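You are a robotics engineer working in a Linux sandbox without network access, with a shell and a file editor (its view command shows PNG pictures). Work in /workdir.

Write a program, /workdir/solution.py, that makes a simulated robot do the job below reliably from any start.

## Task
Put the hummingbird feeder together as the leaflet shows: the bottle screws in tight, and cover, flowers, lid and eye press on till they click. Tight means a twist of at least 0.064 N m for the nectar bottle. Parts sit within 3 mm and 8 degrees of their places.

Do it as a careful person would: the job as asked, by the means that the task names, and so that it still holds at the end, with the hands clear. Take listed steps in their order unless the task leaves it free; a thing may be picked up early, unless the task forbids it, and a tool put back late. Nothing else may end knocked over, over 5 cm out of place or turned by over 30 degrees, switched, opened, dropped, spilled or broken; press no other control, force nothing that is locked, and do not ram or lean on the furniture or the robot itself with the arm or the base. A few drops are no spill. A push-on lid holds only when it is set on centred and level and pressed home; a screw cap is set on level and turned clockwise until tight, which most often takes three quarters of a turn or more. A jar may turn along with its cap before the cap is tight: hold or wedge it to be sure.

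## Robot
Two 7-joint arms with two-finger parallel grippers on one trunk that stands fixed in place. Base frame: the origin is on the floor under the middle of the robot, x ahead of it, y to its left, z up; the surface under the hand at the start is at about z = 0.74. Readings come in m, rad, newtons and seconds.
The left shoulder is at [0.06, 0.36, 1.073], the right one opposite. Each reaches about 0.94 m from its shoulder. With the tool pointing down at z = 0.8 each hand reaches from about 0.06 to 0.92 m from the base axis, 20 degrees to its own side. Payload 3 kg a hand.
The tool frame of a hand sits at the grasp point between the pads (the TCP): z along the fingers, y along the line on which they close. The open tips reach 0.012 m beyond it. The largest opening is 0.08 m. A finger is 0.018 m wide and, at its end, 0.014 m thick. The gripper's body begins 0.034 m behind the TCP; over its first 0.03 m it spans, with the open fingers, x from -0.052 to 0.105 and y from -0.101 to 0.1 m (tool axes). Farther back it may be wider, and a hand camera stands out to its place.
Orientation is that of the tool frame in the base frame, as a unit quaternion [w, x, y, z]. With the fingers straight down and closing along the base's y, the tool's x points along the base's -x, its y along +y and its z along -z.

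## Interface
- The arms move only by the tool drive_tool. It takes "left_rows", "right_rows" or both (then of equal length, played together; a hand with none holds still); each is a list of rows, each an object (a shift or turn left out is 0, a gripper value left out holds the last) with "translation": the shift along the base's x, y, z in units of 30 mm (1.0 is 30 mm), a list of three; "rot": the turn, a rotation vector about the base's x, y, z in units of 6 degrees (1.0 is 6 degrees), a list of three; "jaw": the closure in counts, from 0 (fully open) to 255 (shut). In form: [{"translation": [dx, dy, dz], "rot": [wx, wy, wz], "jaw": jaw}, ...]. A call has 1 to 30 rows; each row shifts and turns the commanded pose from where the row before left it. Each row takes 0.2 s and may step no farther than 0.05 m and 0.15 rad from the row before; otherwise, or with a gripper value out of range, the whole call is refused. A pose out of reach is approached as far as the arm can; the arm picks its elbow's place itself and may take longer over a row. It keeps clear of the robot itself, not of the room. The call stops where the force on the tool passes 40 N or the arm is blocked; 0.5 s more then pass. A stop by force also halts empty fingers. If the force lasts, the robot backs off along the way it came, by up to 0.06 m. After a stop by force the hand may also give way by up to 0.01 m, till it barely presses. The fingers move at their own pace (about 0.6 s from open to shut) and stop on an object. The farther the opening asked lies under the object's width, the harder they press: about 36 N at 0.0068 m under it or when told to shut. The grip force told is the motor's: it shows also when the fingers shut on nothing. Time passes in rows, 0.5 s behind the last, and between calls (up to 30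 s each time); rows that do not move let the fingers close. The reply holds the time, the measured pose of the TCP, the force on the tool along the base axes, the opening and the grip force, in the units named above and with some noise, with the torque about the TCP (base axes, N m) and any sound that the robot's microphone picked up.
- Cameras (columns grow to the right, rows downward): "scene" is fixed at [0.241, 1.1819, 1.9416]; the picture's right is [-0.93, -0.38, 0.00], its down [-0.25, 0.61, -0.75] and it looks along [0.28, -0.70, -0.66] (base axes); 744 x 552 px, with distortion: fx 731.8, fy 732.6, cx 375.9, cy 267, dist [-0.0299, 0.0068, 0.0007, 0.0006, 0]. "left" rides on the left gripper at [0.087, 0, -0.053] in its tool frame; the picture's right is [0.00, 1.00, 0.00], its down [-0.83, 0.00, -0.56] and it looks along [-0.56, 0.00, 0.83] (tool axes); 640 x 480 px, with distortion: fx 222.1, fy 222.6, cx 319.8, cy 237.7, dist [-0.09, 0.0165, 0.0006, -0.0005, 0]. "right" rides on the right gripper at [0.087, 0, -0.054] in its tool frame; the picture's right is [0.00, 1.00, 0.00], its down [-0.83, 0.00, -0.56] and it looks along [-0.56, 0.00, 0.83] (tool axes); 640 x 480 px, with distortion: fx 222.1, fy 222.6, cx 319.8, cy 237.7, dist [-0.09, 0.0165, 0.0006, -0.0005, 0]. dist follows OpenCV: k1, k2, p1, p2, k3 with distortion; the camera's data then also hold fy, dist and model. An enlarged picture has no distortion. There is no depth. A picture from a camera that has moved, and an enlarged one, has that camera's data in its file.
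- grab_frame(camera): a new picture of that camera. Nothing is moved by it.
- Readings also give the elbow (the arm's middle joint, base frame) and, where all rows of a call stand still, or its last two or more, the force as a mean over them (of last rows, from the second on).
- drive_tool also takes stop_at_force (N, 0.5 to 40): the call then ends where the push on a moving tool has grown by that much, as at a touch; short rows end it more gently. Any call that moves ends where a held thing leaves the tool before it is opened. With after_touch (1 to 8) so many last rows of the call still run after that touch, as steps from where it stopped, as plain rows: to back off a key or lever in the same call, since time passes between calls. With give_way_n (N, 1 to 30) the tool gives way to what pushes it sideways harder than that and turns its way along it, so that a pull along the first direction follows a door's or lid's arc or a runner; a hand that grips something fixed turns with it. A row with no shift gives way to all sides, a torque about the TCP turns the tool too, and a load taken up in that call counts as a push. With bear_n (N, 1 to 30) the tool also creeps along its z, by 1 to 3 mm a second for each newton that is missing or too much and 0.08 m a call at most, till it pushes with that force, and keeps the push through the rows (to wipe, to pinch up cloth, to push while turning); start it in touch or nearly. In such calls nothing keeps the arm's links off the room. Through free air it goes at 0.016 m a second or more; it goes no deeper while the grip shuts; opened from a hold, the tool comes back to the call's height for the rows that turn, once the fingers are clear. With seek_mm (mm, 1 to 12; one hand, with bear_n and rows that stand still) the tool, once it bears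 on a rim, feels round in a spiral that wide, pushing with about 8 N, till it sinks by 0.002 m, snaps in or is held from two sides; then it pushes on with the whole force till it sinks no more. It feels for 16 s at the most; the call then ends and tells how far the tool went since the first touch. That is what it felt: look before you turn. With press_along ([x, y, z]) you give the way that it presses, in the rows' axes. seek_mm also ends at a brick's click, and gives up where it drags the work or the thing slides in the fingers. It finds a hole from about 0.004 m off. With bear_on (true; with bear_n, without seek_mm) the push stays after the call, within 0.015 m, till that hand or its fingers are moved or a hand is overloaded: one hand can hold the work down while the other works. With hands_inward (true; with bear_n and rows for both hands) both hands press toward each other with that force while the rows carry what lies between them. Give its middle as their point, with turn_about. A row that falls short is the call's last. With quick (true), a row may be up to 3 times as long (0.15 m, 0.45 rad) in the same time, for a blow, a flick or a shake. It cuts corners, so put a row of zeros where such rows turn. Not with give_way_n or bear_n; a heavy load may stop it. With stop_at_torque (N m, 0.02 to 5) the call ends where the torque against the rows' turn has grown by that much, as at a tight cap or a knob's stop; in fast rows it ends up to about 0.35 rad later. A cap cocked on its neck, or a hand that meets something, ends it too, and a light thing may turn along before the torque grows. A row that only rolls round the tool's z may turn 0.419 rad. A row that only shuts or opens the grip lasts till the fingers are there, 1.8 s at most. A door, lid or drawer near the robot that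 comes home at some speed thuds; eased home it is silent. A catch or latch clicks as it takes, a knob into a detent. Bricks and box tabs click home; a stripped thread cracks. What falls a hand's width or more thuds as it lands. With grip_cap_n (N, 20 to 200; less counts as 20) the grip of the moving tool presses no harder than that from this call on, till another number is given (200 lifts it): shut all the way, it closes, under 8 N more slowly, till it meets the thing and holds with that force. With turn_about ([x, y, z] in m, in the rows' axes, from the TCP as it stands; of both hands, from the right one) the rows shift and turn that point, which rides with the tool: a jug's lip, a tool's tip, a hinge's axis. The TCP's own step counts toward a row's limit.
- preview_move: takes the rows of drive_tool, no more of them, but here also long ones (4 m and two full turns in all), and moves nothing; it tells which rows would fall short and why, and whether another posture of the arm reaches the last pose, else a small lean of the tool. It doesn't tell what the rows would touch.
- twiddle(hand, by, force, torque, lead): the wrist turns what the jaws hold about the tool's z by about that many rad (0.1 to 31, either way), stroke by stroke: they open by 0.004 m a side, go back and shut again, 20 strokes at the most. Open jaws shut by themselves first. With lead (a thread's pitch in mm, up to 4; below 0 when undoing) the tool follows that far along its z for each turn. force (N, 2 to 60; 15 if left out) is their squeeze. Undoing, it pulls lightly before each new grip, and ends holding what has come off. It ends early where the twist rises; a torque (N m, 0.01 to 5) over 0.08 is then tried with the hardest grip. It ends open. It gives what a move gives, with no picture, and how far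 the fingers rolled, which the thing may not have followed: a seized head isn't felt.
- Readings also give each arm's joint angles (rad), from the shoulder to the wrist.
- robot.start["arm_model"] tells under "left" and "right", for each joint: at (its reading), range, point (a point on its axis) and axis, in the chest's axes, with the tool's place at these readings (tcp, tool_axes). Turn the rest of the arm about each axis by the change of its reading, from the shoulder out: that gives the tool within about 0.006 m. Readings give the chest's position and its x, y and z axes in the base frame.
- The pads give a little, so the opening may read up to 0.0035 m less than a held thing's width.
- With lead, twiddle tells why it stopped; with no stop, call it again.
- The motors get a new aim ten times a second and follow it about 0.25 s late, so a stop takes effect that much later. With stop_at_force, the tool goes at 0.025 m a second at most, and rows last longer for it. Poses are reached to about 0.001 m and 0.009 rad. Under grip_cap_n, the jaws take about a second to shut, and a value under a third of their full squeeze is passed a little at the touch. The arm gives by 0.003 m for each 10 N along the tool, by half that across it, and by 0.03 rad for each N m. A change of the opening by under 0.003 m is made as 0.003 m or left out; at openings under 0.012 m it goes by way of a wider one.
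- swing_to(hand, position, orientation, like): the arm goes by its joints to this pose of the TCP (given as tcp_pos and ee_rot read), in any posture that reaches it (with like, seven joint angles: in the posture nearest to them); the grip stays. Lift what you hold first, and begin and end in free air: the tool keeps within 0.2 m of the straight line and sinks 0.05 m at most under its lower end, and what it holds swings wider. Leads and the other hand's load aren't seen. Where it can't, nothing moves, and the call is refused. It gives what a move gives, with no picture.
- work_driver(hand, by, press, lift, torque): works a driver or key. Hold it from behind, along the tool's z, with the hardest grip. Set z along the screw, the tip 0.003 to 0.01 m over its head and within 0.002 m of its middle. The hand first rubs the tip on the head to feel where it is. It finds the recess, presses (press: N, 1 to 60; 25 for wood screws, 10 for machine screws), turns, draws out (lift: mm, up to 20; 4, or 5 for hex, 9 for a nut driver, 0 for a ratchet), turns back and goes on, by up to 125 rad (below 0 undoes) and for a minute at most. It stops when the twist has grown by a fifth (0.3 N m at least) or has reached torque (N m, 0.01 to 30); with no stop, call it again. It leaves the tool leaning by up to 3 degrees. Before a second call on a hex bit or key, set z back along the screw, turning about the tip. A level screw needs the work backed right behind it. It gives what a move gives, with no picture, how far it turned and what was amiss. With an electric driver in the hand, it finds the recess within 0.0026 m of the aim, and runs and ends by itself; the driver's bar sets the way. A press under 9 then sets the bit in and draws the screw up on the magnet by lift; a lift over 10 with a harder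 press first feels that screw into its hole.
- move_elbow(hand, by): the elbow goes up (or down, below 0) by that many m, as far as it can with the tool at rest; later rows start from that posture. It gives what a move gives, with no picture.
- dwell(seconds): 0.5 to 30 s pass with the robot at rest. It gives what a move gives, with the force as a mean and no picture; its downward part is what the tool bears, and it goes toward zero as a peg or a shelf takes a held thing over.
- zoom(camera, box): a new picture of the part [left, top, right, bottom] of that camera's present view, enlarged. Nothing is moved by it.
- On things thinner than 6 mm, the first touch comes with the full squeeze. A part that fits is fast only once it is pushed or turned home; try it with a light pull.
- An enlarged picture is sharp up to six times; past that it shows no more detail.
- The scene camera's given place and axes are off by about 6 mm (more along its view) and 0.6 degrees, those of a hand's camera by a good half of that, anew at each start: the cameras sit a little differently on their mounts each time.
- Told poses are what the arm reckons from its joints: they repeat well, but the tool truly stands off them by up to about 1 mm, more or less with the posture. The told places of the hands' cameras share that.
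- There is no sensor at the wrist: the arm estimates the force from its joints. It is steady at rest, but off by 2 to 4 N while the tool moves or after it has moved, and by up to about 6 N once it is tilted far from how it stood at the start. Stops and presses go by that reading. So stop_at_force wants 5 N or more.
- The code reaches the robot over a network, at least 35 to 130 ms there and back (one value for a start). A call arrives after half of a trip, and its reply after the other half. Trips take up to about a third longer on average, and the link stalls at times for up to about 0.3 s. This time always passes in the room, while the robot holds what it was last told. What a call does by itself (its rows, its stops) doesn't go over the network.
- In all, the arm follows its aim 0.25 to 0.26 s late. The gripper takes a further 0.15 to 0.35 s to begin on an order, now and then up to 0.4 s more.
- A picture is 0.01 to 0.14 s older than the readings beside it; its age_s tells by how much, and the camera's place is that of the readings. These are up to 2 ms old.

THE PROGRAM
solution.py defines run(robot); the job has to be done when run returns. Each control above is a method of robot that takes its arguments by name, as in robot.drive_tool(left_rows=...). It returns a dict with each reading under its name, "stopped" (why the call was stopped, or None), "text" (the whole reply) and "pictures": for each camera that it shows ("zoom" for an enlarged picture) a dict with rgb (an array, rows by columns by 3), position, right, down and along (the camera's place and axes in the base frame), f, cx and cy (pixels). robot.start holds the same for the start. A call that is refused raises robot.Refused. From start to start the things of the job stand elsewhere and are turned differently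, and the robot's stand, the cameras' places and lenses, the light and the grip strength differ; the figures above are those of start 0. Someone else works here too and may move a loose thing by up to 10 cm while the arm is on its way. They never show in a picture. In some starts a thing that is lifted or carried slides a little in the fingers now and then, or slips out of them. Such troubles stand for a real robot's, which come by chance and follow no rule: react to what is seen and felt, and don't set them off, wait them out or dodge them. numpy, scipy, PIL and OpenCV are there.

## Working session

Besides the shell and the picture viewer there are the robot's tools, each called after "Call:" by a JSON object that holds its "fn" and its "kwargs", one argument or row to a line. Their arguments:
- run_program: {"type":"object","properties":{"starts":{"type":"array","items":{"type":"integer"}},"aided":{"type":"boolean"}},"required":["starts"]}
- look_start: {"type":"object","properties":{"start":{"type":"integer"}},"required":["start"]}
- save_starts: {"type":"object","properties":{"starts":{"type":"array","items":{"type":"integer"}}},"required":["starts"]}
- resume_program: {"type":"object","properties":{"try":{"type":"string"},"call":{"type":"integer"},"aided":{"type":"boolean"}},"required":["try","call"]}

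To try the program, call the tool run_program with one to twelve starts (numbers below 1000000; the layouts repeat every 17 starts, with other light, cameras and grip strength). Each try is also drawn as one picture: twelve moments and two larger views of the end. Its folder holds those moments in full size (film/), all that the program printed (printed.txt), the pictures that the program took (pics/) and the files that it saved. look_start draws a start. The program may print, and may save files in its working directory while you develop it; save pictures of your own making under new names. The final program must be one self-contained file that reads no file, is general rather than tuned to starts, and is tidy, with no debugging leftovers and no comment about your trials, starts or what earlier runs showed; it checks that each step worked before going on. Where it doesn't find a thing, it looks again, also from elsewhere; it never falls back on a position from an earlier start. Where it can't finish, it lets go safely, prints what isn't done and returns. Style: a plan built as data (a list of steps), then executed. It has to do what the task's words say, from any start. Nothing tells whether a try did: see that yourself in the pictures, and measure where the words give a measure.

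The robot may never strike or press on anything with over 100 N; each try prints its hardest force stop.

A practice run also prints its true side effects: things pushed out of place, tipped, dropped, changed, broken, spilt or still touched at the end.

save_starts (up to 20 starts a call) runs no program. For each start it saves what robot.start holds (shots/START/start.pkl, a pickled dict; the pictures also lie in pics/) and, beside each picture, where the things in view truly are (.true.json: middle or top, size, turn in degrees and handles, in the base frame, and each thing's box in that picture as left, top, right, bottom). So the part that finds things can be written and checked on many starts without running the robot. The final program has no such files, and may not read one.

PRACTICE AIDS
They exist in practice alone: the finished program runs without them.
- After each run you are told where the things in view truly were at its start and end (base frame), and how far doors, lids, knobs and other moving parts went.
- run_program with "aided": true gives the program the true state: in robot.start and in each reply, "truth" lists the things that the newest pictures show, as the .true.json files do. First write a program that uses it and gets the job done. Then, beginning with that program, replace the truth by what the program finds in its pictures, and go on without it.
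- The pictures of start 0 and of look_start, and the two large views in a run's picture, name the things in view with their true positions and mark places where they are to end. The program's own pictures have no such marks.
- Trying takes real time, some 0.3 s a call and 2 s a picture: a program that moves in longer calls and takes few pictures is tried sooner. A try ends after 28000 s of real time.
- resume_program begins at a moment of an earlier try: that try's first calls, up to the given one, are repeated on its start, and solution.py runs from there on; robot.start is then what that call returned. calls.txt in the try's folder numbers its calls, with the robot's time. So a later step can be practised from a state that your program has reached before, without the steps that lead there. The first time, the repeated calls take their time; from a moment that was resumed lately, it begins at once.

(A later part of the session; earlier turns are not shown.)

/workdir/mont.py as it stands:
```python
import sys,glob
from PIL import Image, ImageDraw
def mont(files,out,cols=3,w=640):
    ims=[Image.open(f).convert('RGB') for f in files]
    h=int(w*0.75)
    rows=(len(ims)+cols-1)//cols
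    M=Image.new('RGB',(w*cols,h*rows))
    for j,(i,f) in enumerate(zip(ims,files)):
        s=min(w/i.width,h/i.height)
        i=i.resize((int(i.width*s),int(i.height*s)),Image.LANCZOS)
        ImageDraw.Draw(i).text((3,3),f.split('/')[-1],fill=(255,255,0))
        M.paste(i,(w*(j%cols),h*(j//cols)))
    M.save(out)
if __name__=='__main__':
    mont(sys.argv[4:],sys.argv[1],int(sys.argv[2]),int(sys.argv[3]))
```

```bash
cd /workdir; awk '/done: press flower 5/{f=1} f' runs/047_start210/log.txt | awk '/done: screw/{exit} {print}' | grep -v "twist\|found" | cut -c1-175 | head -110
```

```text
[ 488.5] ## done: press flower 5 into the cover
[ 496.4] take bottle at (0.817 -0.269 0.767) tilt 90 right score 8.4 tilts (-18 72) w=0.052000000000000005 goal (0.588 0.221 0.784) 0
[ 502.0]    #59 locate bottle n=1 sup=0.72 d=(0.1 -0.3 0.8) at=(0.8168 -0.2696 0.7665) tilt=90.1 yaw=-88
[ 502.0]    #60 locate bottle n=68 sup=0.72 d=(-0.2 -5.5 0.6) at=(0.8168 -0.2696 0.7665) tilt=90.1 yaw=-5
[ 507.6]    feel short=0.3 (-0.2 0.1 -0.0) F (-0.3 -0.7 0.4)
[ 509.2]    hold (-104.6 0.0 39.2) gap 0.0513
[ 521.1]    joints r (1.55 1.06 -0.78 1.38 -0.83 0.85 -1.11) elbow (0.12 -0.06 1.17) tcp (0.58 0.22 0.93) z (0.9 -0.3 -0.3)
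[ 521.1]    #61 held sup=0.56 d=(0.7 0.1 0.2) rot=(-0.2 0.8 0.1)
[ 521.1]    #62 locate cover n=13 sup=0.76 d=(-0.2 -0.3 1.2) at=(0.5876 0.2210 0.7778) tilt=0.1 yaw=-44
[ 524.5]    feel short=0.6 (0.4 0.4 0.2) F (-3.0 -3.0 -3.2)
[ 528.1]    ! drive_tool right the force on the tool changed by as much as w heard None p (0.5822 0.2230 0.9065) F (-2.2 -3.1 -1.4) gap 0.0513
[ 529.7]    ! drive_tool right the force on the tool changed by as much as w heard None p (0.5820 0.2230 0.9065) F (-2.4 -3.3 -1.4) gap 0.0513
[ 529.7]    feel short=10.1 (-0.5 0.5 10.0) F (-2.4 -3.3 -1.4)
[ 530.6]    joints r (1.53 1.05 -0.75 1.36 -0.83 0.86 -1.13) elbow (0.13 -0.06 1.18) tcp (0.58 0.22 0.93) z (0.9 -0.3 -0.3)
[ 530.6]    #63 held sup=0.52 d=(-0.1 -0.7 -0.3) rot=(0.2 -0.3 0.7)
[ 530.6]    #64 locate cover n=13 sup=0.78 d=(0.1 0.0 0.7) at=(0.5878 0.2210 0.7773) tilt=0.1 yaw=-44
[ 534.0]    feel short=1.0 (-0.6 0.7 0.4) F (-3.1 -2.4 -2.6)
[ 537.5]    ! drive_tool right the force on the tool changed by as much as w heard None p (0.5823 0.2229 0.9062) F (-2.6 -3.1 -3.2) gap 0.0513
[ 539.1]    ! drive_tool right the force on the tool changed by as much as w heard None p (0.5826 0.2227 0.9062) F (-2.5 -3.7 -3.0) gap 0.0513
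[ 539.1]    feel short=10.3 (-0.1 0.2 10.3) F (-2.5 -3.7 -3.0)
[ 540.1]    joints r (1.53 1.05 -0.75 1.37 -0.84 0.86 -1.12) elbow (0.13 -0.06 1.18) tcp (0.58 0.22 0.93) z (0.9 -0.3 -0.3)
[ 540.1]    #65 held sup=0.55 d=(0.0 0.0 -0.4) rot=(-0.1 -0.5 0.0)
[ 540.1]    #66 locate cover n=13 sup=0.78 d=(0.1 0.2 1.2) at=(0.5880 0.2213 0.7778) tilt=0.1 yaw=-44
[ 543.5]    feel short=0.6 (0.5 0.3 -0.3) F (-2.9 -1.8 -3.3)
[ 545.7]    settle left (-0.8 0.5 0.2) 0.23
[ 546.8]    ! drive_tool right the force on the tool changed by as much as w heard None p (0.5817 0.2231 0.9062) F (-2.2 -2.0 -2.2) gap 0.0513
[ 548.4]    ! drive_tool right the force on the tool changed by as much as w heard None p (0.5819 0.2231 0.9062) F (-2.3 -2.6 -2.4) gap 0.0513
[ 548.4]    feel short=10.0 (-0.9 0.3 10.0) F (-2.3 -2.6 -2.4)
[ 549.3]    joints r (1.53 1.06 -0.75 1.36 -0.86 0.87 -1.12) elbow (0.13 -0.06 1.18) tcp (0.58 0.22 0.93) z (0.9 -0.3 -0.3)
[ 549.3]    #67 held sup=0.56 d=(-0.0 -0.0 0.2) rot=(-0.0 0.2 0.0)
[ 549.3]    #68 locate cover n=13 sup=0.77 d=(0.1 0.1 1.5) at=(0.5881 0.2214 0.7780) tilt=0.1 yaw=-44
[ 552.5]    feel short=0.6 (-0.1 0.6 -0.3) F (-2.7 -2.9 -1.7)
[ 556.0]    ! drive_tool right the force on the tool changed by as much as w heard None p (0.5826 0.2233 0.9062) F (-2.4 -3.0 -1.1) gap 0.0513
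[ 557.5]    ! drive_tool right the force on the tool changed by as much as w heard None p (0.5824 0.2234 0.9062) F (-2.4 -3.2 -1.6) gap 0.0513
[ 557.5]    feel short=9.7 (-0.6 0.5 9.6) F (-2.4 -3.2 -1.6)
[ 558.4]    joints r (1.52 1.05 -0.73 1.35 -0.85 0.89 -1.13) elbow (0.13 -0.06 1.18) tcp (0.58 0.22 0.93) z (0.9 -0.3 -0.3)
[ 558.4]    #69 held sup=0.53 d=(0.0 -0.3 -0.1) rot=(-0.0 -0.1 0.3)
[ 558.4]    #70 locate cover n=13 sup=0.77 d=(-0.1 -0.2 1.2) at=(0.5880 0.2212 0.7778) tilt=0.1 yaw=-44
[ 561.7]    feel short=0.4 (0.2 -0.0 0.3) F (-3.0 -3.8 -1.8)
[ 565.2]    ! drive_tool right the force on the tool changed by as much as w heard None p (0.5835 0.2226 0.9063) F (-2.5 -2.5 -2.6) gap 0.0513
[ 566.8]    ! drive_tool right the force on the tool changed by as much as w heard None p (0.5827 0.2227 0.9063) F (-1.3 -2.6 -2.7) gap 0.0513
[ 566.8]    feel short=10.0 (-0.2 -0.0 10.0) F (-1.3 -2.6 -2.7)
[ 580.5]    feel short=0.4 (0.0 -0.2 0.4) F (-2.7 -1.9 4.6)
[ 585.5] ## setback: the bottle does not go in
[ 588.3] survey
[ 627.4]   truth []
[ 646.7] take bottle at (0.818 -0.260 0.766) tilt 90 right score 8.4 tilts (-18 72) w=0.052000000000000005 goal (0.588 0.222 0.785) 0
[ 650.9]    #71 locate bottle n=1 sup=0.68 d=(-0.2 -0.7 -0.0) at=(0.8178 -0.2609 0.7658) tilt=90.2 yaw=20
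[ 650.9]    #72 locate bottle n=68 sup=0.68 d=(-0.4 -5.2 -0.0) at=(0.8178 -0.2609 0.7658) tilt=90.2 yaw=-6
[ 655.3]    feel short=0.7 (-0.3 -0.1 0.6) F (-1.5 0.1 0.7)
[ 657.0]    hold (-103.9 0.0 39.9) gap 0.0498
[ 668.9]    joints r (1.50 1.03 -0.70 1.36 -0.90 0.87 -1.09) elbow (0.14 -0.06 1.18) tcp (0.58 0.22 0.93) z (0.9 -0.3 -0.3)
[ 668.9]    #73 held sup=0.55 d=(0.3 -0.0 -0.6) rot=(-0.2 -0.4 -0.5)
[ 668.9]    #74 locate cover n=13 sup=0.80 d=(-0.2 -0.0 1.2) at=(0.5879 0.2216 0.7777) tilt=0.1 yaw=-44
[ 672.1]    feel short=1.4 (0.9 -0.6 0.8) F (-2.4 -2.4 -2.6)
[ 675.7]    ! drive_tool right the force on the tool changed by as much as w heard None p (0.5817 0.2238 0.9060) F (-2.4 -2.8 -1.8) gap 0.0498
[ 677.1]    ! drive_tool right the force on the tool changed by as much as w heard None p (0.5815 0.2239 0.9060) F (-2.5 -2.7 -1.4) gap 0.0498
[ 677.1]    feel short=10.0 (-0.2 0.5 10.0) F (-2.5 -2.7 -1.4)
[ 678.1]    joints r (1.52 1.04 -0.72 1.36 -0.89 0.88 -1.09) elbow (0.13 -0.06 1.18) tcp (0.58 0.22 0.92) z (0.9 -0.3 -0.3)
[ 678.1]    #75 held sup=0.56 d=(0.0 -0.4 -0.3) rot=(0.1 -0.3 0.5)
[ 678.1]    #76 locate cover n=13 sup=0.81 d=(0.2 0.1 1.0) at=(0.5881 0.2217 0.7776) tilt=0.1 yaw=-44
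[ 681.1]    feel short=0.7 (0.4 -0.4 0.5) F (-1.8 -3.6 -1.3)
[ 684.7]    ! drive_tool right the force on the tool changed by as much as w heard None p (0.5818 0.2232 0.9060) F (-3.5 -3.4 -2.2) gap 0.0498
[ 686.1]    ! drive_tool right the force on the tool changed by as much as w heard None p (0.5816 0.2233 0.9060) F (-3.3 -3.4 -2.2) gap 0.0498
[ 686.1]    feel short=10.3 (-0.4 -0.3 10.3) F (-3.3 -3.4 -2.2)
[ 687.1]    joints r (1.51 1.04 -0.72 1.37 -0.91 0.88 -1.08) elbow (0.13 -0.06 1.18) tcp (0.58 0.22 0.92) z (0.9 -0.3 -0.3)
[ 687.1]    #77 held sup=0.54 d=(0.0 -0.2 0.1) rot=(-0.2 0.1 0.3)
[ 687.1]    #78 locate cover n=13 sup=0.78 d=(0.0 -0.5 1.2) at=(0.5882 0.2213 0.7778) tilt=0.1 yaw=-44
[ 690.3]    feel short=0.9 (0.6 -0.1 0.7) F (-3.5 -2.5 -2.0)
[ 693.8]    ! drive_tool right the force on the tool changed by as much as w heard None p (0.5815 0.2234 0.9060) F (-2.4 -1.9 -2.4) gap 0.0498
[ 695.4]    ! drive_tool right the force on the tool changed by as much as w heard None p (0.5824 0.2228 0.9061) F (-2.8 -1.9 -1.8) gap 0.0498
[ 695.4]    feel short=10.2 (0.4 -0.3 10.2) F (-2.8 -1.9 -1.8)
[ 696.3]    joints r (1.51 1.03 -0.71 1.37 -0.92 0.88 -1.08) elbow (0.13 -0.06 1.18) tcp (0.58 0.22 0.92) z (0.9 -0.3 -0.3)
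[ 696.3]    #79 held sup=0.55 d=(-0.0 -0.1 -0.1) rot=(-0.2 -0.2 0.2)
[ 696.3]    #80 locate cover n=13 sup=0.79 d=(0.3 -0.1 1.3) at=(0.5886 0.2213 0.7779) tilt=0.1 yaw=-44
[ 699.4]    feel short=0.3 (-0.2 -0.2 0.1) F (-2.7 -3.0 -1.9)
[ 701.7]    settle left (0.7 0.4 -0.5) 0.50
[ 703.0]    ! drive_tool right the force on the tool changed by as much as w heard None p (0.5823 0.2234 0.9062) F (-1.3 -4.2 -2.1) gap 0.0498
[ 704.5]    ! drive_tool right the force on the tool changed by as much as w heard None p (0.5823 0.2234 0.9062) F (-0.8 -4.4 -1.3) gap 0.0498
[ 704.5]    feel short=10.2 (-0.1 0.3 10.2) F (-0.8 -4.4 -1.3)
[ 705.6]    joints r (1.50 1.04 -0.70 1.36 -0.92 0.89 -1.08) elbow (0.13 -0.06 1.18) tcp (0.58 0.22 0.92) z (0.9 -0.3 -0.3)
[ 705.6]    #81 held sup=0.54 d=(0.0 -0.1 0.1) rot=(-0.1 0.2 0.1)
[ 705.6]    #82 locate cover n=13 sup=0.77 d=(-0.1 -0.3 0.9) at=(0.5885 0.2210 0.7774) tilt=0.1 yaw=-44
[ 708.7]    feel short=0.8 (-0.3 0.8 0.0) F (-2.6 -2.9 -2.1)
[ 711.0]    settle left (-0.2 0.8 -0.5) 0.08
[ 712.4]    ! drive_tool right the force on the tool changed by as much as w heard None p (0.5822 0.2235 0.9060) F (-3.0 -3.7 -3.6) gap 0.0498
[ 713.7]    ! drive_tool right the force on the tool changed by as much as w heard None p (0.5821 0.2235 0.9059) F (-2.4 -3.9 -3.0) gap 0.0498
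[ 713.7]    feel short=10.3 (-0.3 0.7 10.3) F (-2.4 -3.9 -3.0)
[ 727.8]    ! drive_tool right the force on the tool changed by as much as w heard None p (0.7648 -0.2564 0.7750) F (-0.4 -1.3 1.0) gap 0.0498
[ 728.9]    feel short=2.0 (-0.1 0.5 1.9) F (-2.4 0.4 4.7)
[ 734.2] ## setback: the bottle does not go in
[ 736.9] survey
[ 775.0]   truth []
[ 783.3] take bottle at (0.817 -0.261 0.766) tilt 90 right score 8.4 tilts (-18 72) w=0.052000000000000005 goal (0.588 0.222 0.785) 0
[ 787.3]    #83 locate bottle n=1 sup=0.70 d=(-0.7 -0.4 0.9) at=(0.8166 -0.2617 0.7669) tilt=90.2 yaw=-17
[ 787.3]    #84 locate bottle n=68 sup=0.70 d=(-0.9 -4.9 1.1) at=(0.8166 -0.2617 0.7669) tilt=90.2 yaw=-9
[ 793.8]    feel short=1.1 (0.9 0.6 0.1) F (-3.0 -0.2 1.7)
[ 796.2]    hold (-104.5 -0.0 40.1) gap 0.0498
[ 808.3]    joints r (1.49 1.02 -0.67 1.36 -0.93 0.90 -1.08) elbow (0.14 -0.06 1.18) tcp (0.58 0.22 0.92) z (0.9 -0.3 -0.3)
[ 808.3]    #85 held sup=0.74 d=(0.3 -0.4 0.8) rot=(0.1 -0.1 0.1)
[ 808.3]    #86 locate cover n=13 sup=0.78 d=(0.3 -0.4 0.9) at=(0.5887 0.2215 0.7775) tilt=0.1 yaw=-44
[ 811.4]    feel short=0.7 (0.1 -0.6 0.4) F (-2.3 -3.0 -2.6)
[ 815.2]    feel short=0.6 (0.0 0.3 0.5) F (-1.0 -2.9 -0.9)
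[ 830.2]    #87 locate cover n=13 sup=0.77 d=(-0.6 0.1 0.4) at=(0.5881 0.2216 0.7769) tilt=0.2 yaw=-44
[ 839.2]    feel short=0.6 (0.5 -0.3 0.0) F (-1.4 -1.9 0.8)
[ 843.5]    #88 locate cover n=13 sup=0.75 d=(0.2 0.0 0.5) at=(0.5883 0.2217 0.7770) tilt=0.1 yaw=-44
[ 846.8]    #89 locate cover n=13 sup=0.74 d=(0.0 0.2 0.5) at=(0.5882 0.2219 0.7771) tilt=0.0 yaw=-44
[ 850.0]    #90 locate cover n=13 sup=0.72 d=(0.4 -0.2 0.3) at=(0.5886 0.2218 0.7768) tilt=0.1 yaw=-44
[ 853.3]    #91 locate cover n=13 sup=0.73 d=(0.0 -0.1 0.3) at=(0.5887 0.2218 0.7768) tilt=0.2 yaw=-44
[ 856.6]    #92 locate cover n=13 sup=0.72 d=(0.0 -0.1 0.0) at=(0.5889 0.2217 0.7766) tilt=0.2 yaw=-44
```

```bash
cd /workdir; python mont.py /tmp/a.png 2 640 runs/047_start210/o0{61,62,81,85}.jpg
```

```text
(no output)
```

View /tmp/a.png

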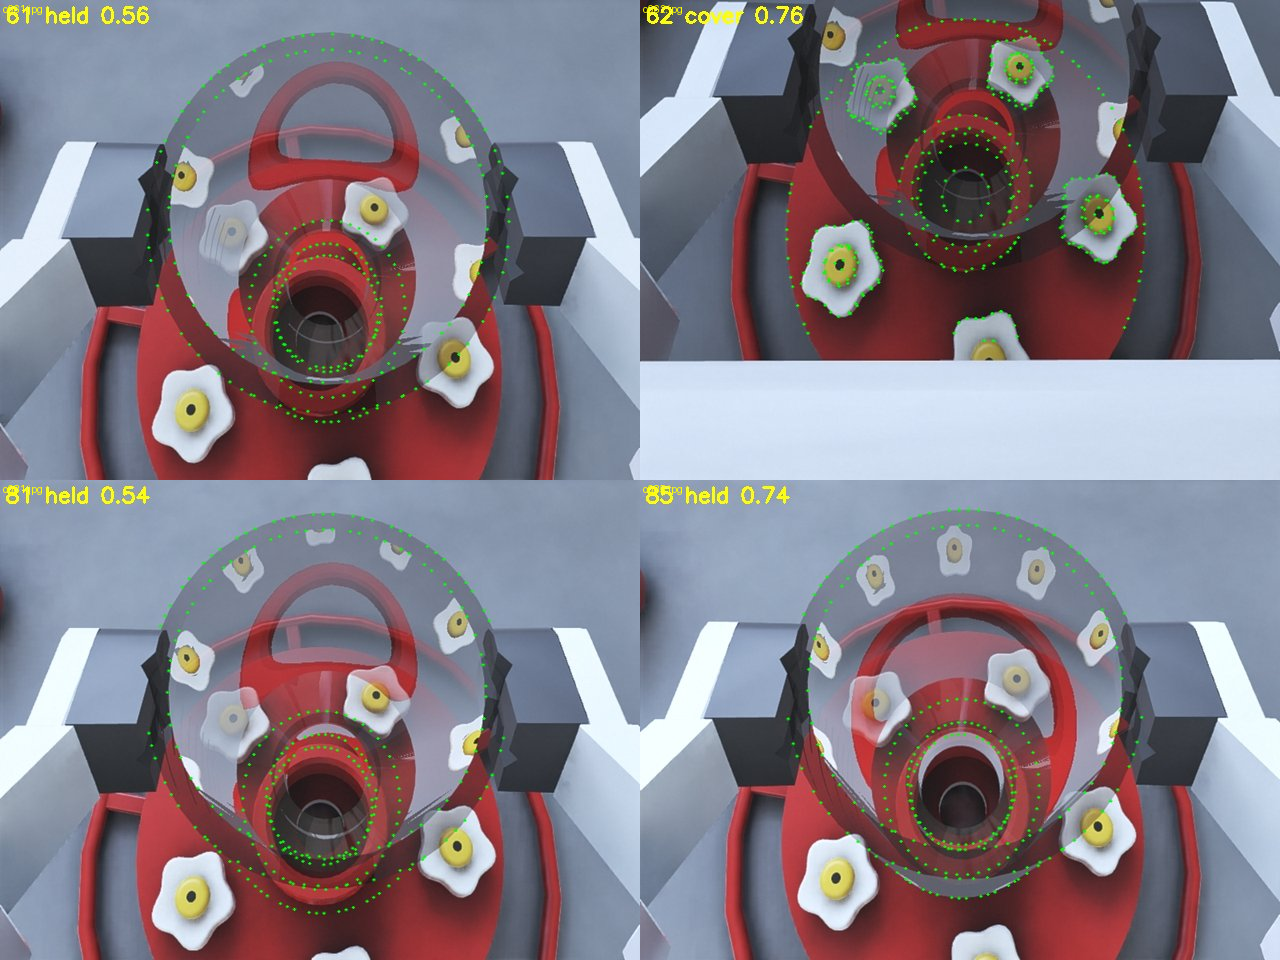

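```bash
cd /workdir/dev; wc -l p*.py; cat p7_job.py
```

```text
   237 p1_geom.py
   131 p2_parts.py
   221 p3_view.py
   396 p4_find.py
   318 p5_plan.py
   195 p6_arm.py
   615 p7_job.py
  2113 total


# ---------------------------------------------------------------- the job

@dataclass
class Step:
    """One panel of the leaflet: a part, its seat in the frame of the part that takes it, and what to do.

    It sits the same after a turn of `period` degrees (0: any). It enters `depth` mm above its seat and may be
    let go at the heights `let_go` (mm) above it. `fingertips` is their opening (mm) for pressing it home.
    """
    title: str
    actions: tuple
    kind: Kind
    onto: Kind = None
    seat: np.ndarray = None
    period: int = 0
    depth: float = 0
    let_go: tuple = (0,)
    fingertips: float = 0


def backed(pose, distance):
    return shifted(pose, -distance * pose[..., :3, 2])


def outlines(things):
    return [(thing.kind.shape, thing.pose) for thing in things]


def joined(things):
    """The kind of the first of these things, with the shape of all of them together."""
    into = inverse(things[0].pose)
    return replace(things[0].kind, shape=Group([(thing.kind.shape, into @ thing.pose) for thing in things]))


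class Job:
    """What is known of the table and the feeder so far, and the actions of the plan."""

    VIEWPOINTS = ((0.0, 0.0, 0.0), (-0.08, -0.09, -0.02), (0.05, 0.09, 0.0))

    def __init__(self, robot):
        readings, self.sounds = dict(robot.start), []
        self.arms = {side: Arm(robot, side, readings, self.sounds) for side in SIDES}
        self.arm = self.arms["left"]
        self.things, self.built = [], []
        self.part = self.overview = None
        self.surveys = self.misses = 0

    def others(self, *things):
        return [thing for thing in self.things if thing not in things]

    def relief(self, *without):
        return Relief(self.others(*without))

    def loose(self, kind=None):
        return [thing for thing in self.others(*self.built) if thing.kind.grips and kind in (None, thing.kind)]

    def member(self, kind):
        return next(thing for thing in self.built if thing.kind is kind)

    def seat(self, step):
        return self.member(step.onto).pose @ step.seat

    def is_in_seat(self, part, step):
        return norm((part.pose - self.seat(step))[:2, 3]) < 3 * MM and part.tilt < 12 * DEG

    def use(self, side):
        """The arm of this side, with the other one out of its way."""
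        if self.arm.side != side or not self.things:
            self.arms["left" if side == "right" else "right"].park(self.relief())
        self.arm = self.arms[side]
        if self.arm.wound_up:
            self.arm.park(self.relief())
        return self.arm

    # ---- looking

    def look_down_from(self, side, place):
        """Hold the camera of one open hand at a place high over the table."""
        arm = self.use(side)
        arm.open_wide()
        rotation = about(UP, -arm.sign * 90 * DEG) @ about((0, 1, 0), 18 * DEG) @ DOWN
        arm.travel(frame(rotation, place - rotation @ arm.mount[:3, 3]), self.relief())
        arm.call("dwell", seconds=0.5)
        if not arm.calibrated:
            arm.calibrate()
        return arm

    def photograph_table(self):
        """Wide and close pictures of the whole table, from other viewpoints than the last time."""
        wide, close = [], []
        dx, dy, dz = self.VIEWPOINTS[self.surveys % len(self.VIEWPOINTS)]
        self.surveys += 1
        for side, sign, ys in (("left", 1, (0.08, 0.28, 0.48)), ("right", -1, (-0.12, -0.32, -0.52))):
            for y in ys:
                arm = self.look_down_from(side, (0.7 + dx, y + sign * dy, 1.1 + dz))
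                middle = y + sign * (dy - 0.03)
                wide.append(arm.look(grid((0.47, 1.0), (middle - 0.17, middle + 0.17), [TABLE])))
                close += [arm.look(grid(xs, (middle - 0.12, middle + 0.12), [TABLE]))
                          for xs in ((0.47, 0.79), (0.69, 1.0))]
        return wide, close

    def photograph_feeder(self, step):
        """Close pictures of the feeder and of the seat that is to be filled next."""
        x, y, _ = self.built[0].middle
        side, sign = ("left", 1) if y > 0.03 else ("right", -1)
        arm = self.look_down_from(side, (np.clip(x, 0.64, 0.72), y + sign * 0.06, 1.1))
        return [arm.look_at(thing.points, 12 * MM) for thing in (self.built[0], Thing(step.kind, self.seat(step)))]

    def find_feeder(self, views, known, least):
        """The basin and all that is built on it, brought up to date; nothing if it is not to be seen."""
        if not self.built:
            return gather([BASIN], self.overview, views, known, least)
        basin = self.built[0]
        unmoved = locate(BASIN, spun(basin.pose, BASIN.period, 6), best_views(views, BASIN.shape, basin.middle),
                         9 * MM, outlines(self.built[1:]), sag=0.3)
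        for found in gather([BASIN], self.overview, views, known, least, [unmoved]):
            moved = norm(found.middle - basin.middle) > 5 * MM
            self.shift_feeder(basin, found.pose, BASIN.period)
            if moved and any(thing.kind is FLOWER for thing in self.built):
                cover = self.member(COVER)
                self.fit_feeder(cover, 360, best_views(views, COVER.shape, cover.middle))
            return self.built
        return []

    def survey(self, step):
        """Find everything on the table anew, looking from elsewhere too if something is missing."""
        wide, views = [], []
        for least in (LIKELY, LIKELY - 0.04, LIKELY - 0.08):
            more_wide, close = self.photograph_table()
            wide, views = wide + more_wide, views + more_wide + close
            self.overview = Overview(wide)
            known = [find_leaflet(wide)]
            known += self.find_feeder(views, known, least)
            if len(known) == 1:
                continue
            if self.built:
                views += self.photograph_feeder(step)
            for kinds in ([COVER], [LONG_BOARD], [SQUARE_BOARD], [LID], [EYE], [BOTTLE], [FLOWER, VALVE]):
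                seated = [self.fit_in_seat(step, views)] if self.built and step.kind in kinds else []
                seated = [fit for fit in seated if fit.support > (LIKELY if fit.kind is BOTTLE else SURE)]
                known += gather(kinds, self.overview, views, known, least, seated)
            self.things = known
            if all(sum(thing.kind is kind for thing in known) == kind.count for kind in PARTS):
                return

    def fit_in_seat(self, step, views):
        """The best fit of the step's part in its seat or a little above it."""
        seat = self.seat(step)
        return locate(step.kind, spun(seat, step.kind.period, 9), best_views(views, step.kind.shape, seat[:3, 3]),
                      2 * MM, outlines(self.built), rise=step.depth * MM, lean=2)

    def shift_feeder(self, member, pose, period):
        """Move all that is built along with one member that was seen at this pose."""
        top = UP * member.kind.shape.top
        pose = turned_like(frame(about(UP, heading(pose[:3, 0])), spot(pose, top) - top), member.pose, period)
        change = pose @ inverse(member.pose)
        for thing in self.built:
            thing.pose = change @ thing.pose

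    def seen_with(self, member):
        """One member of the feeder and those that help to tell where it is and how it is turned."""
        helpers = {COVER: (FLOWER,), BOTTLE: (COVER, FLOWER)}.get(member.kind, ())
        return [member] + [thing for thing in self.built if thing.kind in helpers]

    def fit_feeder(self, member, period, views, in_front=()):
        """Bring the feeder's place up to date from pictures of one member."""
        seen = self.seen_with(member)
        poses = shifted(spun(member.pose, period, 6), UP * (TABLE - self.built[0].pose[2, 3]))
        others = outlines([thing for thing in [*self.built, *in_front] if thing not in seen])
        fit = locate(joined(seen), poses, views, 9 * MM, others, lean=0.3)
        if fit.support < LIKELY:
            raise Setback("the feeder is not where it was")
        self.shift_feeder(member, fit.pose, period)

    def sight_feeder(self, kind, *in_front):
        member = self.member(kind)
        view = self.arm.look_at(np.concatenate([thing.points for thing in self.seen_with(member)]), 8 * MM)
        self.fit_feeder(member, kind.period, [view], in_front)

    def sight(self, part, spread):
        """Bring a loose part's pose up to date from a close look."""
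        views, others = [self.arm.look_at(part.points, spread + 4 * MM)], screens(self.others(part), part.middle)
        floor = np.array([*part.middle[:2], max(self.relief(part).height(part.middle), TABLE)])
        rested = resting(part.kind.shape, part.pose[:3, :3], floor)
        propped = miss(rested, part.pose)[0] > 2.5 * MM
        fit = locate(part.kind, [part.pose if propped else rested], views, spread, others, lean=1.0)
        other = locate(part.kind, list(rest_poses(part.kind, floor)), views, spread + 4 * MM, others)
        if other.support > fit.support + 0.02:
            fit = other
        if fit.support < LIKELY:
            raise Setback(f"the {part.kind.name} is not where it was")
        part.pose = turned_like(fit.pose, part.pose, part.kind.period)

    def sight_held(self, part, hold):
        """How a part really sits in the hand, which need not be as it was taken."""
        arm, shape = self.arm, part.kind.shape
        part.pose = arm.pose @ hold
        views, axes = [arm.look_at(part.points, 7 * MM)], arm.pose[:3, :3]
        spin = 8 * np.abs(hold[:3, 2]) * bool(part.kind.period)
        kept = refine(shape, part.pose, views, (1.5, 1, 0.7, *(spin + (1, 2, 1))), (2, 1.5, 1, 0.6, 0.4, 0.3), axes)
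        steps = np.arange(-7, 8) * 1.5 * MM
        swung = arm.pose @ frame(about((0, 1, 0), np.arange(-30, 31, 5) * DEG)) @ hold
        slid = max((refine(shape, pose, views, (3, 1, 3, *(spin + (1, 5, 1))), (2, 1.5, 1, 0.6, 0.4, 0.3), axes)
                    for pose in scan(shape, swung, grid(steps, [0], steps) @ axes.T, views, 1.5 * MM)),
                   key=lambda match: match.support)
        match = slid if slid.support > kept.support + 0.05 else kept
        if match.support < 0.35:
            raise Setback(f"the {part.kind.name} does not sit well in the hand")
        part.pose = match.pose
        return inverse(arm.pose) @ match.pose

    # ---- handling

    def opening(self, pose, width, relief):
        """How wide the fingers can open at this pose."""
        for gap in np.minimum(width + np.array([16, 11, 8]) * MM, 0.08):
            if relief.room(apply(pose, finger_points(gap)), 3 * MM) >= 3 * MM:
                return gap
        return width + PLAY

    def hover(self, pose, relief):
        """A pose over the given one at which the wide open hand has room."""
        points = apply(pose, np.concatenate([finger_points(0.08), HAND_BODY]))
        return shifted(pose, UP * max((relief.height(points, 6 * MM) + 8 * MM - points[:, 2]).max(), 0.02))

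    def take(self, part, plan):
        """Pick a part up and tell how it sits in the hand; None if it lies otherwise than the plan assumed."""
        arm, relief, grasp = self.use(plan.side), self.relief(part), inverse(part.pose) @ plan.take
        arm.open_wide()
        arm.travel(self.hover(backed(plan.take, 0.025), self.relief()), self.relief())
        self.sight(part, 6 * MM)
        take = part.pose @ grasp
        if miss(take, plan.take)[0] > 5 * MM or miss(take, plan.take)[1] > 9 * DEG:
            return None
        take = frame(turn(swing(take[:3, 2], plan.take[:3, 2])) @ take[:3, :3], take[:3, 3])
        arm.set_gap(self.opening(plan.take, plan.width, relief))
        arm.move(backed(take, 0.025), stride=0.02)
        arm.settle(backed(take, 0.025), 0.5 * MM)
        self.misses += 1
        if arm.feel(take) > 3 * MM:
            raise Setback(f"the fingers met something on their way to the {part.kind.name}")
        arm.settle(take, 0.8 * MM)
        arm.set_gap(0)
        if not -plan.give < arm.gap - plan.width < 2.5 * MM:
            raise Setback(f"the fingers did not get the {part.kind.name}")
        self.misses = 0
        hold = inverse(arm.pose) @ part.pose
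        hold[1, 3] = inverse(grasp)[1, 3]
        return hold

    def carry(self, part, hold, pose):
        load = apply(hold, thinned(part.kind.shape.skin, 6 * MM))
        gap = self.arm.gap
        try:
            self.arm.travel(pose, self.relief(part), load)
        finally:
            if not self.arm.holds(gap):
                raise Setback(f"the {part.kind.name} slipped out of the fingers")

    def release(self, part, hold, idle):
        arm = self.arm
        arm.unload(idle)
        part.pose = arm.pose @ hold
        arm.set_gap(self.opening(arm.pose, arm.gap + MM, self.relief(part)))
        away = backed(arm.pose, 0.028)
        arm.move(away, stride=0.01)
        arm.move(self.hover(away, self.relief()))
        arm.open_wide()

    def set_down(self, part, hold, pose):
        """Lower a held part onto the table with the tool at this pose, and let go."""
        self.carry(part, hold, shifted(pose, UP * 0.015))
        idle = self.arm.force
        self.arm.feel(shifted(pose, -UP * 0.5 * MM), stride=0.003)
        self.release(part, hold, idle)

    def insert(self, part, hold, plan, step, height):
        """Lower a held part into its seat, up to `height` above it, and let go."""
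        arm, put = self.arm, plan.put
        self.sounds.clear()
        for _ in range(5):
            hover = shifted(put, UP * ((step.depth + 20) * MM - height))
            self.carry(part, hold, hover)
            hold = self.sight_held(part, hold)
            self.sight_feeder(step.onto, part)
            last, put = put, shifted(turned_like(self.seat(step), put @ hold, step.period), UP * height) @ inverse(hold)
            if miss(put, last)[0] > 4 * MM or miss(put, last)[1] > 6 * DEG:
                continue
            entry, idle = shifted(put, UP * ((step.depth + 2.5) * MM - height)), arm.force
            if arm.feel(entry, 8) < 3 * MM:
                arm.settle(entry, 0.2 * MM)
                idle = arm.force
                if arm.feel(put, 7, 0.0025) + height < (step.depth - 2.4) * MM:
                    return self.release(part, hold, idle)
            arm.unload(idle)
        raise Setback(f"the {part.kind.name} does not go in")

    def passable(self, part, plans, lift):
        """The first of the plans that its arm can follow."""
        for plan in plans:
            if self.use(plan.side).can_pass(backed(plan.take, 0.025), plan.take, shifted(plan.take, UP * lift),
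                                            shifted(plan.put, UP * lift), plan.put):
                return plan
        self.misses += 2
        raise Setback(f"no arm reaches the {part.kind.name}")

    def relocate(self, part, plans, finish=None):
        """Move a part by one of the plans: to a place on the table, or else as `finish` does it."""
< truncated lines 320-336 >
...se things to a free place; tells whether any of them could be taken."""
        for thing in things:
            plans = detours(Planner(thing, self.relief(thing)), [*self.others(thing), *reserved], self.overview)
            for first in plans:
                self.relocate(thing, itertools.chain([first], plans))
                return True
        return False

    def move_feeder(self):
        """Carry the feeder, as far as it is built, to a clear site in reach; loose things at it stay behind."""
        basin, others = self.built[0], self.others(*self.built)
        handle = [thing for thing in self.built if thing.kind in (BASIN, COVER, BOTTLE)][-1]
        kind = joined(sorted(self.built, key=lambda thing: thing is not handle))
        feeder = Thing(replace(kind, name="feeder", rests=((0, 0),), period=360), handle.pose)
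        planner = Planner(feeder, Relief(others))
        for site in building_sites(basin, others, self.overview, 15):
            clear = all(gaps(site, BASIN.shape.radius, thing) > 15 * MM for thing in self.loose())
            plans = planner.transfers(shifted(handle.pose, (site - basin.middle) * [1, 1, 0]), 0) if clear else []
            if plans:
                self.things = [feeder, *others]
                try:
                    return self.relocate(feeder, spread_out(plans))
                finally:
                    self.things = self.built + others
                    self.shift_feeder(handle, feeder.pose, 360)
        raise Setback("there is no other place for the feeder")

    def drag(self, part, plans):
        """Slide a part that the fingers cannot take to where they can, unless it lies otherwise than assumed."""
        relief = self.relief(part)
        plans = sorted(plans, key=lambda plan: not Planner(Thing(part.kind, plan.goal), relief).can_take())
        plan = self.passable(part, plans, 0.0)
        arm, assumed = self.arm, replace(part)
        arm.open_wide()
        arm.travel(self.hover(backed(plan.take, 0.025), self.relief()), self.relief())
        self.sight(part, 6 * MM)
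        if angle_between(part.pose[:3, 2], assumed.pose[:3, 2]) > 9 * DEG:
            return
        start = shifted(plan.take, (part.middle - assumed.middle) * [1, 1, 0])
        arm.set_gap(0)
        arm.move(shifted(start, UP * 0.015), stride=0.02)
        arm.settle(shifted(start, UP * 0.007), 0.7 * MM)
        arm.drive([{}] * 8 + rows_through([plan.take, plan.put], 0.004, 0.14), bear_n=6, press_along=[0, 0, -1])
        part.pose = shifted(part.pose, (arm.pose - start)[:3, 3] * [1, 1, 0])
        arm.move(self.hover(shifted(arm.pose, UP * 0.015), self.relief()), stride=0.015)
        arm.open_wide()
        self.sight(part, 0.03)

    def make_room(self, part):
        """Give the hand room at a part: take a neighbour away, drag or pinch the part out, or move the feeder off."""
        near = [thing for thing in self.loose() if thing is not part and gaps(part.middle, 0.06, thing) < 0]
        if not self.misses and self.clear_away(thing for thing in near
                                               if Planner(part, self.relief(part, thing)).can_take()):
            return
        from_perch = norm((part.middle - self.built[0].middle)[:2]) - BASIN.shape.radius
        sliding = drags(part, self.relief(part), self.overview)[:12] if from_perch > 0 else []
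        pinching = [] if sliding and self.misses < 4 else pinches(part, self.others(part), self.overview)
        if pinching and self.misses < 6:
            self.relocate(part, spread_out(pinching))
        elif sliding:
            self.drag(part, sliding)
        elif from_perch < 0.06:
            self.move_feeder()
            raise Setback(f"the {part.kind.name} was caught at the feeder and may lie otherwise now")
        else:
            self.misses = 0
            raise Setback(f"the fingers have no room at the {part.kind.name}")
        self.misses = 0

    # ---- the actions of the plan

    def stand_basin(self, step):
        """Get the basin to a clear place at which the arms can work on it."""
        for _ in range(12):
            if not self.loose(BASIN):
                raise Setback("the basin is not to be seen")
            basin = self.loose(BASIN)[0]
            if not self.advance_basin(basin):
                self.built = [basin]
                return
        raise Setback("the basin could not be brought to a clear place")

    def advance_basin(self, basin):
        """Make one move that brings the basin to a good site or clears that; tells whether there was one to make."""
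        planner, loose = Planner(basin, self.relief(basin)), [thing for thing in self.loose() if thing is not basin]
        for site in building_sites(basin, self.others(basin), self.overview):
            there = norm((site - basin.middle)[:2]) < 0.008 and stands_flat(basin)
            ghost = basin if there else Thing(BASIN, frame(about(UP, heading(basin.pose[:3, 0])), site))
            in_way = [thing for thing in loose if gaps(ghost.middle, BASIN.shape.radius, thing) < 4 * MM]
            if self.clear_away(riders(basin, loose) + in_way, [ghost]):
                return True
            plans = [] if there or in_way else planner.transfers(ghost.pose, 0)
            if plans:
                self.relocate(basin, spread_out(plans))
            if plans or there:
                return not there
        raise Setback("there is no place for the basin")

    def bring(self, step):
        """Get a part of the step's kind into its seat, by way of other places if need be."""
        siblings = [other for other in PLAN if other.kind is step.kind and other is not step]
        if shoulder_spans(self.built[0].middle).min() > WORKING_RANGE + 0.008:
            self.move_feeder()
        for _ in range(12):
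            parts = [part for part in self.loose(step.kind) if not any(self.is_in_seat(part, s) for s in siblings)]
            if not parts:
                raise Setback(f"no {step.kind.name} is to be seen")
            parts.sort(key=lambda part: norm(part.middle - self.seat(step)[:3, 3]))
            self.part = parts[0]
            if self.is_in_seat(self.part, step):
                return
            self.advance(step, parts)
        raise Setback(f"the {step.kind.name} could not be brought to its seat")

    def advance(self, step, parts):
        """Make one move that brings one of the parts into its seat or nearer to that."""
        goals = {height * MM: shifted(self.seat(step), UP * height * MM) for height in step.let_go}
        parts = [part for part in parts if not riders(part, self.others(part, *self.built))] or parts
        if self.clear_away(riders(parts[0], self.others(parts[0], *self.built))):
            return
        planners = [Planner(part, self.relief(part)) for part in parts if self.misses < 2]
        for (height, goal), planner in itertools.product(goals.items(), planners):
            plans = planner.transfers(goal, step.period)
            if plans:
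                return self.relocate(planner.thing, spread_out(plans),
                                     functools.partial(self.insert, step=step, height=height))
        for planner in planners:
            plans = detours(planner, self.others(planner.thing), self.overview,
                            lambda onward: onward.transfers(goals[max(goals)], step.period))
            for first in plans:
                return self.relocate(planner.thing, itertools.chain([first], plans))
        self.make_room(parts[0])

    def come_over(self, step, grasp_depth, gap):
        """Bring the best arm over the seat, pointing straight down, and look at the feeder.

        Tells the tool's pose at which the TCP is `grasp_depth` under the top of the seated part.
        """
        tcp, relief = (0, 0, step.kind.shape.top - grasp_depth), self.relief(self.part)
        poses = frame(about(UP, SPINS) @ DOWN, spot(self.seat(step), tcp))
        scores = {side: ease(poses, gap, relief) + rate(poses, np.ones(len(poses), bool), relief, side)
                  + 0.4 * (side == self.arm.side) for side in SIDES}
        side = max(scores, key=lambda side: scores[side].max())
        if not np.isfinite(scores[side].max()):
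            raise Setback("no arm gets at the feeder from above")
        pose = poses[scores[side].argmax()]
        self.use(side).travel(shifted(pose, UP * (grasp_depth + 0.027 + step.depth * MM)), self.relief())
        self.sight_feeder(step.onto, self.part)
        return frame(pose[:3, :3], spot(self.seat(step), tcp))

    def press(self, step):
        """Push the part with the fingertips until it clicks."""
        if self.clicked():
            return
        pose, arm = self.come_over(step, -0.012, step.fingertips * MM), self.arm
        arm.set_gap(step.fingertips * MM)
        arm.settle(shifted(pose, UP * (step.depth + 3) * MM), 0.5 * MM)
        arm.feel(pose, 8, 0.003)
        unyielding = arm.push(lambda: self.clicked() or arm.pose[2, 3] < pose[2, 3] - 3 * MM)
        was_home = unyielding and arm.pose[2, 3] < pose[2, 3] + 1.5 * MM
        arm.move(shifted(pose, UP * 0.03))
        if not (self.clicked() or was_home):
            raise Setback(f"the {step.kind.name} did not click")

    def clicked(self):
        return any("snap" in sound or "click" in sound for sound in self.sounds)

    def screw(self, step):
        """Turn the bottle clockwise from above, stroke by stroke, until it is tight."""
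        pose, arm = self.come_over(step, 0.011, 0.07), self.arm
        posture = arm.posture(pose)
        pose = frame(about(UP, posture.yaw - posture.twist + 125 * DEG) @ DOWN, pose[:3, 3])
        arm.open_wide()
        arm.travel(frame(pose[:3, :3], arm.pose[:3, 3]), self.relief())
        arm.settle(shifted(pose, UP * 0.03), 0.5 * MM)
        if arm.feel(pose) > 3 * MM:
            raise Setback("the fingers met something on their way over the bottle")
        for _ in range(6):
            arm.settle(pose, 0.5 * MM)
            idle = arm.force
            arm.set_gap(0)
            if abs(arm.gap - 0.052) > 3 * MM:
                raise Setback("the fingers did not get the bottle")
            try:
                tight = any(self.turns_feeder_along() for _ in range(5))
            finally:
                arm.unload(idle)
            arm.set_gap(0.07)
            if tight:
                arm.move(shifted(arm.pose, UP * 0.05))
                return
            pose = frame(pose[:3, :3], (*arm.pose[:2, 3], pose[2, 3]))
            back = arm.posture([arm.pose, pose]).yaw
            arm.drive([{"rot": [0, 0, float(back[1] - back[0]) / 14 / (6 * DEG)]}] * 14)
        raise Setback("the bottle does not get tight")

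    def turns_feeder_along(self):
        """Turn the held bottle by 48 degrees, bearing down, and tell whether the feeder followed.

        Pressed onto the table so, the feeder stays put until the twist is several times what counts as tight.
        """
        cover = self.member(COVER)
        before = heading(cover.pose[:3, 0])
        self.arm.drive([{}] * 2 + [{"rot": [0, 0, -2]}] * 4, bear_n=15)
        self.sight_feeder(COVER)
        return abs(wrap(heading(cover.pose[:3, 0]) - before)) > 6 * DEG

    def check(self, step):
        """Make sure by looking that the part sits in its seat, and count it as built."""
        part = self.part
        part.pose = turned_like(self.seat(step), part.pose, step.period)
        if norm(self.arm.pose[:3, 3] - part.middle) < step.kind.shape.radius + 0.06:
            self.sight_feeder(step.onto, part)
        else:
            self.come_over(step, -0.012, self.arm.gap)
        seat, view = self.seat(step), self.arm.look_at(part.points, 8 * MM)
        fit = self.fit_in_seat(step, [view])
        off, ray = fit.middle - spot(seat, step.kind.shape.middle), fit.middle - view.eye
        off -= ray * min(off[2], 0) / ray[2]  # it cannot be under its seat: one picture tells depth poorly
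        if fit.support < 0.4 or norm(off) > 2.5 * MM or fit.tilt > 6 * DEG:
            raise Setback(f"the {step.kind.name} does not sit in its place")
        part.pose = frame(about(UP, heading(fit.pose[:3, 0])), seat[:3, 3]) if step.kind.period else seat
        self.built.append(part)

    def let_go(self):
        """Open the hand and lift it clear of whatever it was at."""
        arm = self.arm
        if arm.pose[2, 3] < 1.0:
            arm.set_gap(min(arm.gap + 0.008, 0.08))
            arm.move(backed(arm.pose, 0.025), stride=0.01)
            arm.move(self.hover(arm.pose, self.relief()))


def spread_out(plans):
    """The best plan, then ever less alike ones to fall back on."""
    return [plans[index] for index in (0, 1, 3, 7, 15, 31, 63, 127) if index < len(plans)]


PARTS = (BASIN, VALVE, COVER, FLOWER, BOTTLE, LID, EYE)
DROP_IN = (Job.bring, Job.check)
PRESS_ON = (Job.bring, Job.press, Job.check)
SCREW_IN = (Job.bring, Job.screw, Job.check)
PLAN = [
    Step("stand the basin within reach", (Job.stand_basin,), BASIN),
    Step("set the float valve into the basin's ring", DROP_IN, VALVE, BASIN, frame(place=(0, 0, 4.6 * MM)),
         depth=5.4, let_go=(1.5,)),
    Step("press the cover onto the basin", PRESS_ON, COVER, BASIN, frame(about(UP, 36 * DEG), (0, 0, 20 * MM)),
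         period=72, depth=7.8, fingertips=30),
    *[Step(f"press flower {number} into the cover", PRESS_ON, FLOWER, COVER, seat, period=72, depth=11, let_go=(0, 5))
      for number, seat in enumerate(fivefold(frame(place=(43 * MM, 0, 3 * MM))), 1)],
    Step("screw the bottle in tight", SCREW_IN, BOTTLE, COVER, frame(place=(0, 0, 18.2 * MM)), depth=15, let_go=(6,)),
    Step("press the lid onto the bottle", PRESS_ON, LID, BOTTLE, frame(place=(0, 0, 108 * MM)),
         depth=7.5, fingertips=20),
    Step("press the eye into the lid", PRESS_ON, EYE, LID, frame(about(UP, 90 * DEG), (0, 0, 10.7 * MM)), period=36,
         depth=11.5, let_go=(2, 5, 8)),
]
ATTEMPTS = 6


def carry_out(job, step):
    """Try a step until it has worked, looking at the table anew after each setback."""
    job.sounds.clear()
    for attempt in range(ATTEMPTS):
        try:
            if attempt:
                job.let_go()
            if attempt or not job.things:
                job.survey(step)
            for action in step.actions:
                action(job, step)
            return True
        except (Setback, ValueError, LookupError, cv2.error) as setback:
            print(f"setback: {setback}")
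    return False


def run(robot):
    job, done = Job(robot), 0
    while done < len(PLAN) and carry_out(job, PLAN[done]):
        print(f"done: {PLAN[done].title}")
        done += 1
    for step in PLAN[done:]:
        print(f"NOT done: {step.title}")
    try:
        if done < len(PLAN):
            job.let_go()
        job.arm.park(job.relief())
    except Setback as setback:
        print(f"the hand could not be drawn back: {setback}")
```

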